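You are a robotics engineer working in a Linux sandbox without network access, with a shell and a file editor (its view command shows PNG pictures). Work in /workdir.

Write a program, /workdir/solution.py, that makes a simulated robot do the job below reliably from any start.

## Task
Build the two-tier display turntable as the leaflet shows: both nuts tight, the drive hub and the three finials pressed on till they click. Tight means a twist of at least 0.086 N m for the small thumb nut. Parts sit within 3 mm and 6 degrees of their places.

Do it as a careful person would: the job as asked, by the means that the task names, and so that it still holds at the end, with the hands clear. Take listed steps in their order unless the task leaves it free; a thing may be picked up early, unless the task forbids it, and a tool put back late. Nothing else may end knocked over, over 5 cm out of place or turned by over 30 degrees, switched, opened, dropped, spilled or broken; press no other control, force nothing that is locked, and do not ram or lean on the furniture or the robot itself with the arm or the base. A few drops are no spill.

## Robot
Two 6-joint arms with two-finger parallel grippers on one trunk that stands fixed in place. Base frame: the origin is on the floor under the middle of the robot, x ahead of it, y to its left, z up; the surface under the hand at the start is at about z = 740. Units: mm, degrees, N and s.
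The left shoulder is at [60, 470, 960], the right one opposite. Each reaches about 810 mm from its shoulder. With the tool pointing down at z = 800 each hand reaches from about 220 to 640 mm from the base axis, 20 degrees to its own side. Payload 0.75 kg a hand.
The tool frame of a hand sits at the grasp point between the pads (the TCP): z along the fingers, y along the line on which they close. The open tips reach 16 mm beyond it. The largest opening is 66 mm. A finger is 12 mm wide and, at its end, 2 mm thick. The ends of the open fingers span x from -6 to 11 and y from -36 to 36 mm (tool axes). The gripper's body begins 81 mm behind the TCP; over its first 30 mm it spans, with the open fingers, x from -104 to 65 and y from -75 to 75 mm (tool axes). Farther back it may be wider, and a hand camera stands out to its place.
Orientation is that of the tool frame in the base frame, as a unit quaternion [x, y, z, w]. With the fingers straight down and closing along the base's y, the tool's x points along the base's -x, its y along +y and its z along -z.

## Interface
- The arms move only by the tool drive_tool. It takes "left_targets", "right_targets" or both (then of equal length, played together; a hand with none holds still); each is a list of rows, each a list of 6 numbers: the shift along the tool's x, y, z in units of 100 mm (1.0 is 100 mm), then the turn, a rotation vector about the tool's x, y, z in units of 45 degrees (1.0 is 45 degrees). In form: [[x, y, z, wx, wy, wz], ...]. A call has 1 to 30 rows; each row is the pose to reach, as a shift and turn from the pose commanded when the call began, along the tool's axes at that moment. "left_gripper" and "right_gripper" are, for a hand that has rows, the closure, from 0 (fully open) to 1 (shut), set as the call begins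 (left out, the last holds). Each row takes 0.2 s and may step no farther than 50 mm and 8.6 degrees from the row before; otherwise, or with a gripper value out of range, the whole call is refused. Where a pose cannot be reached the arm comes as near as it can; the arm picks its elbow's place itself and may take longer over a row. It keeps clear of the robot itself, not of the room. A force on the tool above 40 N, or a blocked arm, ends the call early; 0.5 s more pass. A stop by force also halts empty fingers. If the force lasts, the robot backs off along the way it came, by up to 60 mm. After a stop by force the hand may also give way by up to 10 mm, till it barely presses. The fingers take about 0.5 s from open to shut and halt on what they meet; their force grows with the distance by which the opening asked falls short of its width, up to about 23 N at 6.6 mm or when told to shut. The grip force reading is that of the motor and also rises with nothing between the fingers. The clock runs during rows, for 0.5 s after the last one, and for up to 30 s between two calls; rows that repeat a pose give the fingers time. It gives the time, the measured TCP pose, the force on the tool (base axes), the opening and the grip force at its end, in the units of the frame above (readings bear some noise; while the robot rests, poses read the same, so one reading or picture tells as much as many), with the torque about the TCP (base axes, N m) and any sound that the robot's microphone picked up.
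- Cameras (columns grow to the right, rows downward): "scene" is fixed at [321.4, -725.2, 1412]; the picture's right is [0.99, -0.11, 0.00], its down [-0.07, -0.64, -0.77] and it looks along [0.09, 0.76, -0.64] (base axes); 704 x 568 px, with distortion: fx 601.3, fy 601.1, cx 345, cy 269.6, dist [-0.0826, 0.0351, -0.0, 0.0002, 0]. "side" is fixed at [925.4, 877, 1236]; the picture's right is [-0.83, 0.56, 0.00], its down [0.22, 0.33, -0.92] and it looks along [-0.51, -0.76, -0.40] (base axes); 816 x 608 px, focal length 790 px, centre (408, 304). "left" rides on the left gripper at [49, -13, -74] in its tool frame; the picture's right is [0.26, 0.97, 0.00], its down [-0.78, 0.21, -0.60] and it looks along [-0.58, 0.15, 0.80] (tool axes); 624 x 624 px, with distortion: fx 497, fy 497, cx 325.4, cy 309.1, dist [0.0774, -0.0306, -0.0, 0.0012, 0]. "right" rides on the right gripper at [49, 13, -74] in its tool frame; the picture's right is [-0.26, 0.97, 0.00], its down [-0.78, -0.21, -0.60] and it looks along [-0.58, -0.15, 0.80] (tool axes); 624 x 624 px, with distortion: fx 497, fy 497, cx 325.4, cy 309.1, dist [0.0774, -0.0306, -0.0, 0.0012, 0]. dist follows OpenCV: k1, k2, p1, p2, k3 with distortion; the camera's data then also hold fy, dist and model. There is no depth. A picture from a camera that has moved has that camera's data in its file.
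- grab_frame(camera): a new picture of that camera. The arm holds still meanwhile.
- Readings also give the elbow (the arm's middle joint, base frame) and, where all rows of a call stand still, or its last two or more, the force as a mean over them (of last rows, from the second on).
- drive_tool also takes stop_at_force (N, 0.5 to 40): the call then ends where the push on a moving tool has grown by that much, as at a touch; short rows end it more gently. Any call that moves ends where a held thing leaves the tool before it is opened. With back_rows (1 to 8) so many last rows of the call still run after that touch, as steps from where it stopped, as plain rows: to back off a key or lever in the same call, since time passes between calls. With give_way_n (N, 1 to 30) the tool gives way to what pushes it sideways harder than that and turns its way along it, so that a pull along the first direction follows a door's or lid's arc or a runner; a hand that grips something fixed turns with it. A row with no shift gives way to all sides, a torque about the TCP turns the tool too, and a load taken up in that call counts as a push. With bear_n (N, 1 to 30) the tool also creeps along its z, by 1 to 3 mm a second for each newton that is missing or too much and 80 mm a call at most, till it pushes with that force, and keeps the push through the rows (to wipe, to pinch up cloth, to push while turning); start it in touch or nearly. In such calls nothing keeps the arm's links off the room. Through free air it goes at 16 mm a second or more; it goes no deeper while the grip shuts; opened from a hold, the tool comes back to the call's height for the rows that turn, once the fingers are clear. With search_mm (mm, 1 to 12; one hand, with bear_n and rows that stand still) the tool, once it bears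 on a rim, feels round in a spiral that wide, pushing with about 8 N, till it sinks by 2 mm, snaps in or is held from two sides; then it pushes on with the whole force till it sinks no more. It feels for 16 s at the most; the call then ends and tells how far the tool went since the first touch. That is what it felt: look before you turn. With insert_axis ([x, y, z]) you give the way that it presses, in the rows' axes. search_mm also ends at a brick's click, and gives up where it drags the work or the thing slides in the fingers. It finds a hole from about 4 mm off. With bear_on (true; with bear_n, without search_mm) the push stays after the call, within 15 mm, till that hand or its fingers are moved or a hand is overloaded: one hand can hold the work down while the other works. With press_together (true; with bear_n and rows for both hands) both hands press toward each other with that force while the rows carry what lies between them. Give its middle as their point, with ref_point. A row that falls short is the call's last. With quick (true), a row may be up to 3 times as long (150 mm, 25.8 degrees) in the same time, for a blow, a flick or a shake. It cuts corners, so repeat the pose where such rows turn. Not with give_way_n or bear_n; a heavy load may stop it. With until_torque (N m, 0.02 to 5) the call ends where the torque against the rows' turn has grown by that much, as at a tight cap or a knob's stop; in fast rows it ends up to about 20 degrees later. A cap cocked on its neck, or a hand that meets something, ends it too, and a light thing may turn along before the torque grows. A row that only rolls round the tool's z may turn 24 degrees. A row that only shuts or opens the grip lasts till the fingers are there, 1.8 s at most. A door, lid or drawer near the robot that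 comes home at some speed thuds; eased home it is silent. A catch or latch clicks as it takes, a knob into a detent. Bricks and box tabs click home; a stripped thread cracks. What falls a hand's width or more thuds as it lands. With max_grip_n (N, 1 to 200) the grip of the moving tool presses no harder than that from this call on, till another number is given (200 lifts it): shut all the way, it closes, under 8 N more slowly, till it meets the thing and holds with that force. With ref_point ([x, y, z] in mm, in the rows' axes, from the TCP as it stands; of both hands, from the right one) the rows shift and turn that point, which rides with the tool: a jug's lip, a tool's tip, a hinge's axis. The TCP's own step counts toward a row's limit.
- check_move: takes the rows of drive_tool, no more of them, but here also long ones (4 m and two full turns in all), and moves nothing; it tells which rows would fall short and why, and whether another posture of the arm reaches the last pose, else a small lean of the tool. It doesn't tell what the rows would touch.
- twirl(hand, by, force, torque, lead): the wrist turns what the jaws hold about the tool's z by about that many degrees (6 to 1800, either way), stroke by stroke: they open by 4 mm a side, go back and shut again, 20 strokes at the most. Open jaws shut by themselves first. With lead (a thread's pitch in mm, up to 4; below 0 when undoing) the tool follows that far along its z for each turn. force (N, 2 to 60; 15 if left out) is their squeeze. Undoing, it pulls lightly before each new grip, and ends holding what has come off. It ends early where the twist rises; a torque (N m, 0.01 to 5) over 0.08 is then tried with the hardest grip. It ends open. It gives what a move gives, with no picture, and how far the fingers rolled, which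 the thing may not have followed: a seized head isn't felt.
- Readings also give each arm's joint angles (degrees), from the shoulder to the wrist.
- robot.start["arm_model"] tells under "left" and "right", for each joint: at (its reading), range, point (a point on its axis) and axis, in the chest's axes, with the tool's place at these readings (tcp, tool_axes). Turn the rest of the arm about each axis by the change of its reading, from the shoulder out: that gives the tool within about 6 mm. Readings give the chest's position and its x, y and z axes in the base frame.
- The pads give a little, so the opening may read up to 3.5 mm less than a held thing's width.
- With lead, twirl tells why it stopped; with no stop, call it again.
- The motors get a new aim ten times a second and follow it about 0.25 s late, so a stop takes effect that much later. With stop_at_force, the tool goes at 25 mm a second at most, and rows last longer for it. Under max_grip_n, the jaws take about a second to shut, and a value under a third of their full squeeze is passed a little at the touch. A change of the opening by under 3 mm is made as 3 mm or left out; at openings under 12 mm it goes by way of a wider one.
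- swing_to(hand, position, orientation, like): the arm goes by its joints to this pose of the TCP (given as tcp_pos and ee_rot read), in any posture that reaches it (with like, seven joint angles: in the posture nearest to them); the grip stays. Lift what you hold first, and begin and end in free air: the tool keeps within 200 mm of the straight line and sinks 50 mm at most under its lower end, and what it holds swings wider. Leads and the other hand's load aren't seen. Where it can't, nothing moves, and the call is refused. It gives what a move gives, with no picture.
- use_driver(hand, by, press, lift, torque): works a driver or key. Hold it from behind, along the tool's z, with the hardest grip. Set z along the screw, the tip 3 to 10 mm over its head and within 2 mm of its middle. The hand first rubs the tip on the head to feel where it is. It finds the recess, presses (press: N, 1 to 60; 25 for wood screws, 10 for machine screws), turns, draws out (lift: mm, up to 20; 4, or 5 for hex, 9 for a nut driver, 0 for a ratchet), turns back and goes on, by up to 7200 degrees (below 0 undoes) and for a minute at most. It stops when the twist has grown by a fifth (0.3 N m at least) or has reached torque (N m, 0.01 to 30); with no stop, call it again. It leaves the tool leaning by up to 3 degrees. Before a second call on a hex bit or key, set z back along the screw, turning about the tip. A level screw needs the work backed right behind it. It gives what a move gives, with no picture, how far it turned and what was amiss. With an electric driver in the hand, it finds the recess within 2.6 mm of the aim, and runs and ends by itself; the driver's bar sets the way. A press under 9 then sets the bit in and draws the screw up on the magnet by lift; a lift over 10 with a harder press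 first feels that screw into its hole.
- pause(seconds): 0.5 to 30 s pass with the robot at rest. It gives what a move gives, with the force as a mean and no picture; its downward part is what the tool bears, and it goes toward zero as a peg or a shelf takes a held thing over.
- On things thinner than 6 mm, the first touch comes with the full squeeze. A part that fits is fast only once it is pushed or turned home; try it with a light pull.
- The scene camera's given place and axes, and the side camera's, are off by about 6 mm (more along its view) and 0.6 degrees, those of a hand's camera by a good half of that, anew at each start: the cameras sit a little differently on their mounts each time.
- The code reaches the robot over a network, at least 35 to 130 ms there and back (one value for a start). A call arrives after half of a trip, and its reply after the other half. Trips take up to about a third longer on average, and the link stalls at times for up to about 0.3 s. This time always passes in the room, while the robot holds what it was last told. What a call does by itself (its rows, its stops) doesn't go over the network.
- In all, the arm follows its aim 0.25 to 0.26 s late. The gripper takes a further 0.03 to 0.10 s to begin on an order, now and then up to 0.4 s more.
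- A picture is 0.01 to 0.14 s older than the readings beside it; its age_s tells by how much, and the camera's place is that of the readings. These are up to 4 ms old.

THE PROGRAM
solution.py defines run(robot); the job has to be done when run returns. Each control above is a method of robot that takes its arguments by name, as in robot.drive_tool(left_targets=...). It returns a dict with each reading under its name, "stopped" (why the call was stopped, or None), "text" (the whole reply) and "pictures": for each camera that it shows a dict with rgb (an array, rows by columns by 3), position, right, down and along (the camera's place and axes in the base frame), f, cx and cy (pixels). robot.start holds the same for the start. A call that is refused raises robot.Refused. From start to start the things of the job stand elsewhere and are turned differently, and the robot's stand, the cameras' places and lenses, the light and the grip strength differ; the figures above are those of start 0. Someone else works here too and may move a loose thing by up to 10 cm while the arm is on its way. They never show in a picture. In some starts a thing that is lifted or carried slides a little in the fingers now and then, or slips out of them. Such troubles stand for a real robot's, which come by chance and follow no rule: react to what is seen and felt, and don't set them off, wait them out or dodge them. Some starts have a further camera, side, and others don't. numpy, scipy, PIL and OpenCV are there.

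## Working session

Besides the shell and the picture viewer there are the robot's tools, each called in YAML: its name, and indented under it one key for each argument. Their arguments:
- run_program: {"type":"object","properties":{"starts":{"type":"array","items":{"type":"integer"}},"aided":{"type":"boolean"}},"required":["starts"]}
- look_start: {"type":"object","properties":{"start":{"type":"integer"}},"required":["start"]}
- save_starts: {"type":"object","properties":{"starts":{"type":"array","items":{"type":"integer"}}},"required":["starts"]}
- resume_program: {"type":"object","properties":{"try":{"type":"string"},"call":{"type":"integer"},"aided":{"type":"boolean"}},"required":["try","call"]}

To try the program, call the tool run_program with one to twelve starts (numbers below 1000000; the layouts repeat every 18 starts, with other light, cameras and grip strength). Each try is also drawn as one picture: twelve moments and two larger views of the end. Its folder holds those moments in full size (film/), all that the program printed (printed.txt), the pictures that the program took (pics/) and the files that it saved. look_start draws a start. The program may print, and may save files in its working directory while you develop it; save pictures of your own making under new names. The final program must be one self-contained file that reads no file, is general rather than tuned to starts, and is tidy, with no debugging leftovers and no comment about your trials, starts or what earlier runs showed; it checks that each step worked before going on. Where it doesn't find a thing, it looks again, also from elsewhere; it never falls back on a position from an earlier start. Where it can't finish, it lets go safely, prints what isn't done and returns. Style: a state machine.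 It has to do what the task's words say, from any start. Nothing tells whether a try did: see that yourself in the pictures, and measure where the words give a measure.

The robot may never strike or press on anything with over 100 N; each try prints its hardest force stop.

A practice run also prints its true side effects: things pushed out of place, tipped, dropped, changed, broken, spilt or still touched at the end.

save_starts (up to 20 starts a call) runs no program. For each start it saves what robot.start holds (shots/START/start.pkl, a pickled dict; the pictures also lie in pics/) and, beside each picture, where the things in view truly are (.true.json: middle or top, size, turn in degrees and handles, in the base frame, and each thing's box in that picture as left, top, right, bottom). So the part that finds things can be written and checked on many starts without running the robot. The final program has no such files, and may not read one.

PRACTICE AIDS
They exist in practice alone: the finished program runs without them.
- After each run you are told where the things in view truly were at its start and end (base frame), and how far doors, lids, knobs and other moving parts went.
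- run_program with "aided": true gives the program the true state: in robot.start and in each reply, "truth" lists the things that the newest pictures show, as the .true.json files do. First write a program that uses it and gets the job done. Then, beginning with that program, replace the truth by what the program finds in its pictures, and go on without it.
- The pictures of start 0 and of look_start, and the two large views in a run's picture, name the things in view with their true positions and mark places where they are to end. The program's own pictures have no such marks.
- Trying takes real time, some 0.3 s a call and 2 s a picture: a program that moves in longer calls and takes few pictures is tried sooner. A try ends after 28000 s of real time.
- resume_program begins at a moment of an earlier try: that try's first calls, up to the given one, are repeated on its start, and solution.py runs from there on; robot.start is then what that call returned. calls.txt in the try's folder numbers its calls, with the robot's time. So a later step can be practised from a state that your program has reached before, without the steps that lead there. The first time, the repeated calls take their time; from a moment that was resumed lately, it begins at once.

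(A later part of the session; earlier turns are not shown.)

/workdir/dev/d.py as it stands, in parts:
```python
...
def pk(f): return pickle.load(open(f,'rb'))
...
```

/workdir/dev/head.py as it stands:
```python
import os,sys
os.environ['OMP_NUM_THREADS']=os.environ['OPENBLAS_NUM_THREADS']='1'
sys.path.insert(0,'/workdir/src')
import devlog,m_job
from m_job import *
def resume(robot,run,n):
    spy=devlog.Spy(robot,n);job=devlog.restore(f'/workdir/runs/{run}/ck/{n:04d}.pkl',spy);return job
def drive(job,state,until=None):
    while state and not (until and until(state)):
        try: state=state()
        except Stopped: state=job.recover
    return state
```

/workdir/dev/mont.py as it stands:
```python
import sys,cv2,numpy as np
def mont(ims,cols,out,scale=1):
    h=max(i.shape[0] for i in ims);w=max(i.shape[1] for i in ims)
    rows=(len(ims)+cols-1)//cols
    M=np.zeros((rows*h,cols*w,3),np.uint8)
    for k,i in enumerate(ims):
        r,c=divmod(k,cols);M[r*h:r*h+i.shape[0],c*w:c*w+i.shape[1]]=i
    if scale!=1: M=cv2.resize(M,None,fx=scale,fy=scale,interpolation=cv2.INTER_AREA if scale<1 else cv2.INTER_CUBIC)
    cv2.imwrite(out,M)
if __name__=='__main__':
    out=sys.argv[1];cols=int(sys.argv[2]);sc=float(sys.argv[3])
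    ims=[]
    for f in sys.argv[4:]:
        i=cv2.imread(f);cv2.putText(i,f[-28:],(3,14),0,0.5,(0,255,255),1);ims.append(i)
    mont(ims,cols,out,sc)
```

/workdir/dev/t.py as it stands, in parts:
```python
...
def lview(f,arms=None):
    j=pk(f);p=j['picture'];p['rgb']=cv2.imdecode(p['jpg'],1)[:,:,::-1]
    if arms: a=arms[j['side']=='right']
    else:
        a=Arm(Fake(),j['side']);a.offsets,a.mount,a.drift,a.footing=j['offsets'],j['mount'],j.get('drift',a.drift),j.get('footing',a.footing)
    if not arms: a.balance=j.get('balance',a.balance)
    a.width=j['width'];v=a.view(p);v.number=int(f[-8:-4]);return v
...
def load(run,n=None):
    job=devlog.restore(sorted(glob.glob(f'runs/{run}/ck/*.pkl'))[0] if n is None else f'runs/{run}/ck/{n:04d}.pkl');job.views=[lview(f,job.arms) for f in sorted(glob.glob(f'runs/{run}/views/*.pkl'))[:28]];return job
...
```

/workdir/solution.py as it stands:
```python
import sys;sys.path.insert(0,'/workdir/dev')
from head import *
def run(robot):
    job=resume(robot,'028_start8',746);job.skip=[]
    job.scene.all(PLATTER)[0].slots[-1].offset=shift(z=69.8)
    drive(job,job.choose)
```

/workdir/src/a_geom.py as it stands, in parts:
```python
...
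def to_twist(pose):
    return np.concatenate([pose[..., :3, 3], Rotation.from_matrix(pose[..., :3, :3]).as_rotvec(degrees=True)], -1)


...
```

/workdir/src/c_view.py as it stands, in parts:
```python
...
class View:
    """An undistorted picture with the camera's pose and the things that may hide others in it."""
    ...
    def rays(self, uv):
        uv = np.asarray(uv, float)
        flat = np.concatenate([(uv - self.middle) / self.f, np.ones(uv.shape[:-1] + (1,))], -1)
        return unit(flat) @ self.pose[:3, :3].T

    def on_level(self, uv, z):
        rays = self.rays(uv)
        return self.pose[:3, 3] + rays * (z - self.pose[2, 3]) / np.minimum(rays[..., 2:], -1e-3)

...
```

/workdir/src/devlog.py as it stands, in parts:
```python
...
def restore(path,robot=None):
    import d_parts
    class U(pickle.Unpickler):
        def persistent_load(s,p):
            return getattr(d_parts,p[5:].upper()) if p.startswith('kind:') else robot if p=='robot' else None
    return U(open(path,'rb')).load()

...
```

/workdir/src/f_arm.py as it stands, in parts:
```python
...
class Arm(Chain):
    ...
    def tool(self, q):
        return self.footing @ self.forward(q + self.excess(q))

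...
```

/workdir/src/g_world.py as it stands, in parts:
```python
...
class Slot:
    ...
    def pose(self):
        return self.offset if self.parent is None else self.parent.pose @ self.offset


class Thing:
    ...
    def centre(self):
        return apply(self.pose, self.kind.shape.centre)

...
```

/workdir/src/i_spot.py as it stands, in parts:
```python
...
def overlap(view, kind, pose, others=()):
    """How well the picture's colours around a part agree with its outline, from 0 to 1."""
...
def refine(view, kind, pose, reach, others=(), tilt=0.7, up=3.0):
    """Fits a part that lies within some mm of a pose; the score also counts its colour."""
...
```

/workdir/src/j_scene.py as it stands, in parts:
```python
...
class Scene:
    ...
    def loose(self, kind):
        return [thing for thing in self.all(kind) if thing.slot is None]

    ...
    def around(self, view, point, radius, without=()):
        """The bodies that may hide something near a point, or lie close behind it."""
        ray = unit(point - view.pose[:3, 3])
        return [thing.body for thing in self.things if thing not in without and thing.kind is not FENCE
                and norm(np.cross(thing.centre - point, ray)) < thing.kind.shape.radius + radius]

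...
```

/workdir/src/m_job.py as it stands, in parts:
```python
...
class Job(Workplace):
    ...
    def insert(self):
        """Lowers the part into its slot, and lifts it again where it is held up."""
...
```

View /tmp/m.png

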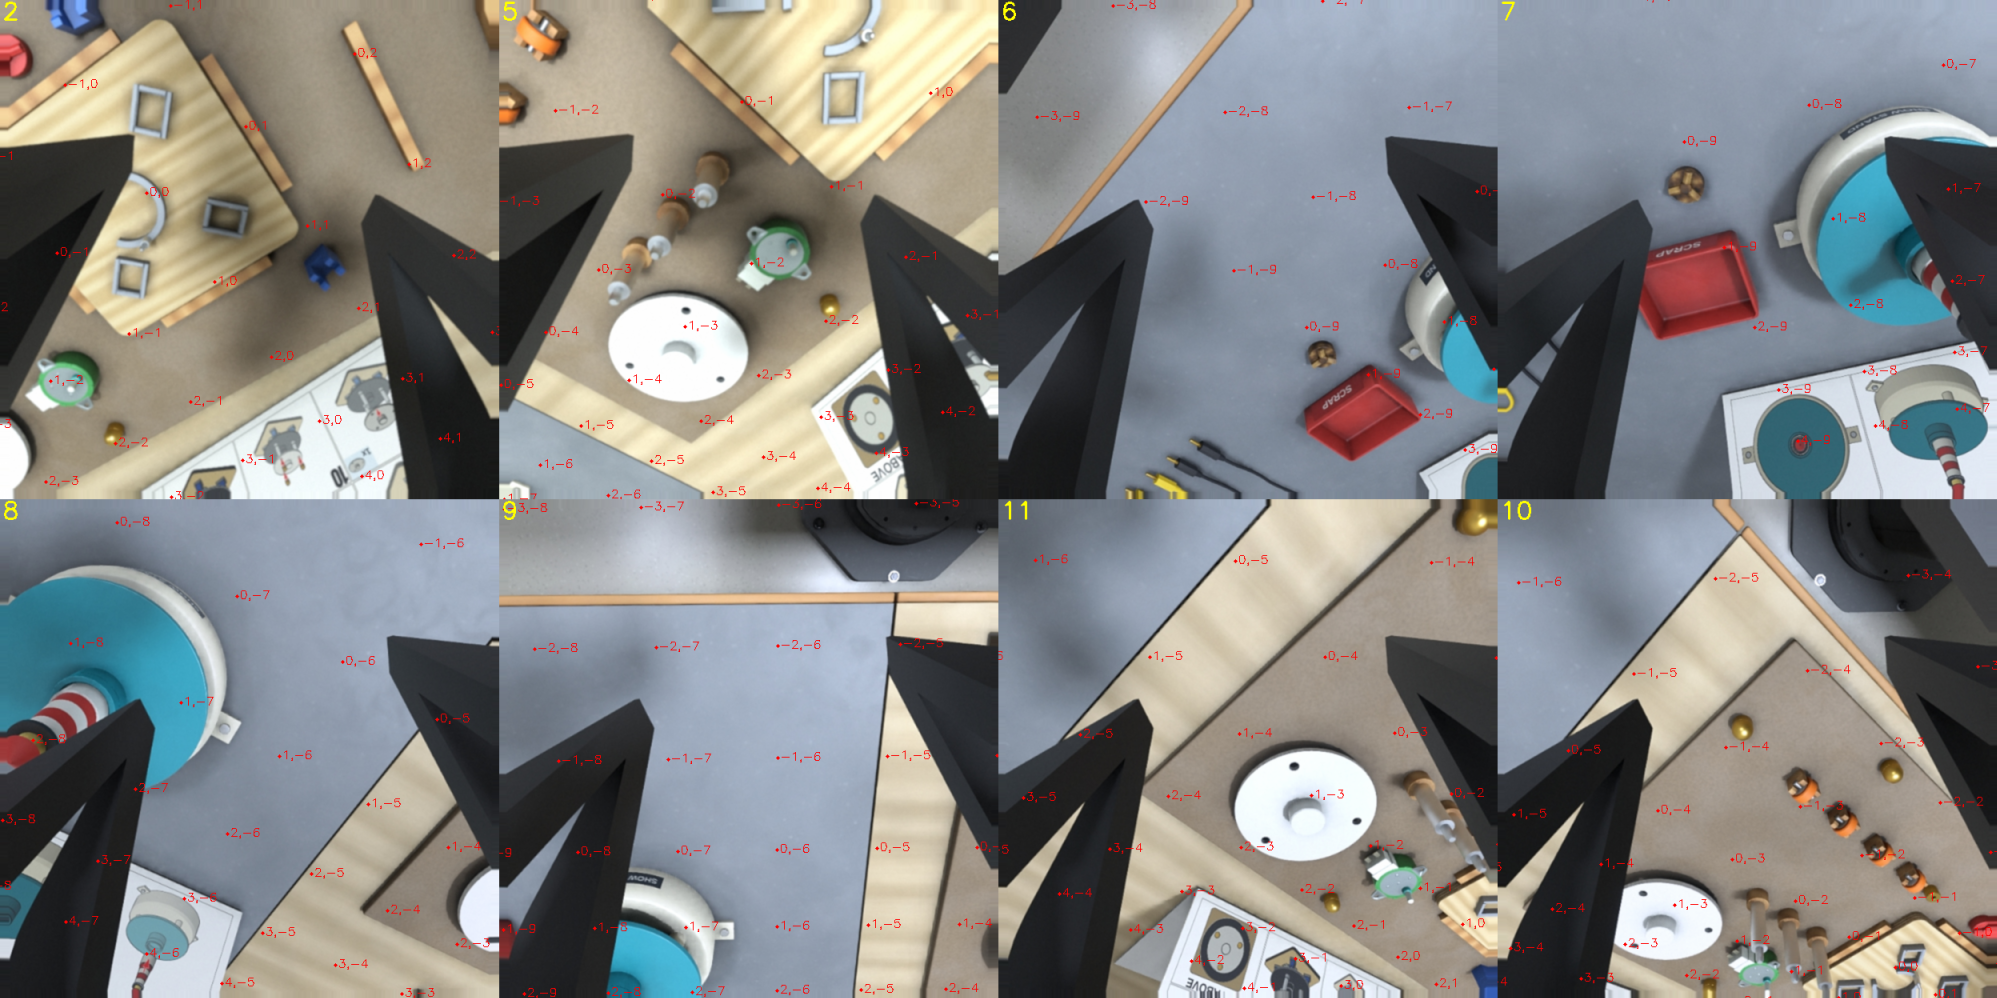

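```bash
cd /workdir; export OMP_NUM_THREADS=1; cat > /tmp/a.py <<'EOF'
import sys;sys.path.insert(0,'/workdir/dev')
from t import *
def V(n,c): return View(pk(f'shots/{n}/start.pkl')['pictures'][c])
v=V(0,'side')
for name,uv,x in (('top',(100,156),565),('foot',(110,240),565)):
    r=v.rays(np.array(uv,float));p=v.pose[:3,3]
    for y in (-640,-660,-680): print(name,(p+r*(y-p[1])/r[1]).round())
v=V(0,'scene')
print('leaflet foot',v.on_level(np.array([[481,187],[580,322.]]),740).round())
for uv,y in (((573,63),None),((704,182),None)):
    r=v.rays(np.array(uv,float));p=v.pose[:3,3];print([(p+r*(z-p[2])/r[2]).round() for z in (940,960,980,1000)])
print('mat',v.on_level(np.array([[273,497],[599,458],[455,142],[262,147.]]),749).round())
print('table',v.on_level(np.array([[248,565],[248,128.],[470,123]]),740).round())
job=load('026_start8')
print(np.array([v.tool[:3,3] for v in job.views]).round()[:12])
EOF
python /tmp/a.py
```

```text
top [ 595. -640.  902.]
top [ 590. -660.  898.]
top [ 586. -680.  893.]
foot [ 601. -640.  740.]
foot [ 596. -660.  733.]
foot [ 592. -680.  727.]
leaflet foot [[723. 313. 740.]
 [766. -93. 740.]]
[array([932., 455., 940.]), array([906., 405., 960.]), array([880., 355., 980.]), array([ 854.,  305., 1000.])]
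[array([937., -19., 940.]), array([911., -49., 960.]), array([885., -79., 980.]), array([ 859., -109., 1000.])]
mat [[ 278. -343.  749.]
 [ 685. -336.  749.]
 [ 713.  495.  749.]
 [ 270.  521.  749.]]
table [[ 249. -415.  740.]
 [ 236.  638.  740.]
 [ 780.  604.  740.]]
[[ 288.  501.  969.]
 [ 459.  560.  967.]
 [ 491.  398.  982.]
 [ 279.  343.  984.]
 [ 280.  209.  966.]
 [ 492.  211.  967.]
 [ 302. -479.  971.]
 [ 471. -537.  969.]
 [ 498. -370.  981.]
 [ 283. -315.  984.]
 [ 278. -179.  968.]
 [ 492. -182.  969.]]
```

```bash
cd /workdir; export OMP_NUM_THREADS=1; python dev/mont.py /tmp/m.png 3 0.85 runs/029_start8/dbg/0878_relocate.jpg runs/029_start8/dbg/0884_relocate.jpg runs/029_start8/dbg/0751_relocate.jpg; cat > /tmp/a.py <<'EOF'
import sys;sys.path.insert(0,'/workdir/dev')
from t import *
job=devlog.restore('runs/029_start8/ck/0875.pkl');sc=job.scene
t=min(sc.loose(PILLAR),key=lambda t:t.centre[1])
for n in (878,884,981,984):
    v=lview(f'runs/029_start8/views/{n:04d}.pkl');o=sc.around(v,t.centre,50,[t])
    f=refine(v,PILLAR,t.pose,1,o,1.5);print(f.score,overlap(v,PILLAR,f.pose,o),f.count,to_twist(f.pose))
    o=sc.around(v,t.centre,50,[t]+sc.all(HOLDER))
    f=refine(v,STANDING,t.pose,1,o,1.5);print('  ',f.score,overlap(v,STANDING,f.pose,o),f.count,to_twist(f.pose))
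EOF
python /tmp/a.py
```

```text
0.3809442599933797 0.6547955870628357 143 [503.08  51.47 750.34  -0.34   0.21  -0.31]
   0.40887674698158577 0.6542178392410278 245 [502.99  51.57 750.44  -0.3    0.23  -2.56]
0.3366229194841269 0.5920872092247009 143 [503.28  51.64 750.21  -0.33   0.17  -0.27]
   0.369206386036353 0.5928426384925842 245 [503.16  51.74 750.29  -0.28   0.24   2.28]
0.3573074101363641 0.6336349844932556 161 [503.48  51.67 750.5   -0.42  -0.26  -2.08]
   0.3887109001785029 0.633726954460144 245 [502.99  51.91 750.35  -0.18   0.24   1.27]
0.3511535005804483 0.5909332036972046 142 [503.25  51.63 749.95  -0.21   0.19  -0.7 ]
   0.368914743249763 0.5915215611457825 243 [503.04  51.73 750.05  -0.18   0.3   -2.52]
```

View /tmp/m.png

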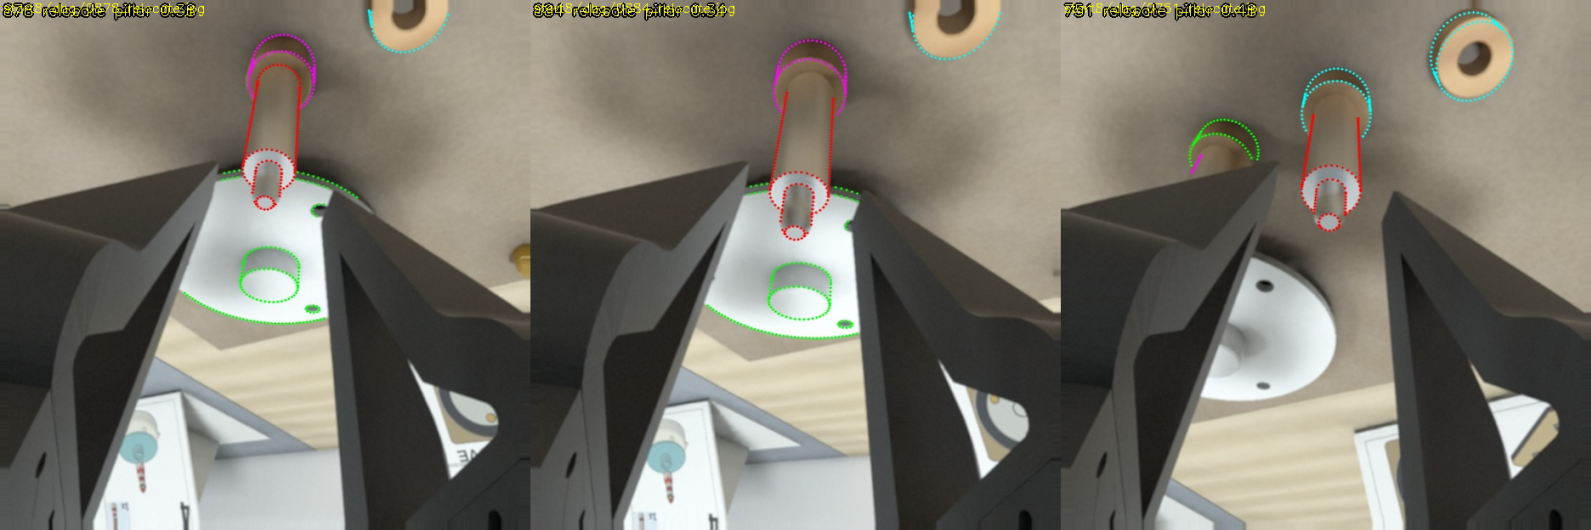

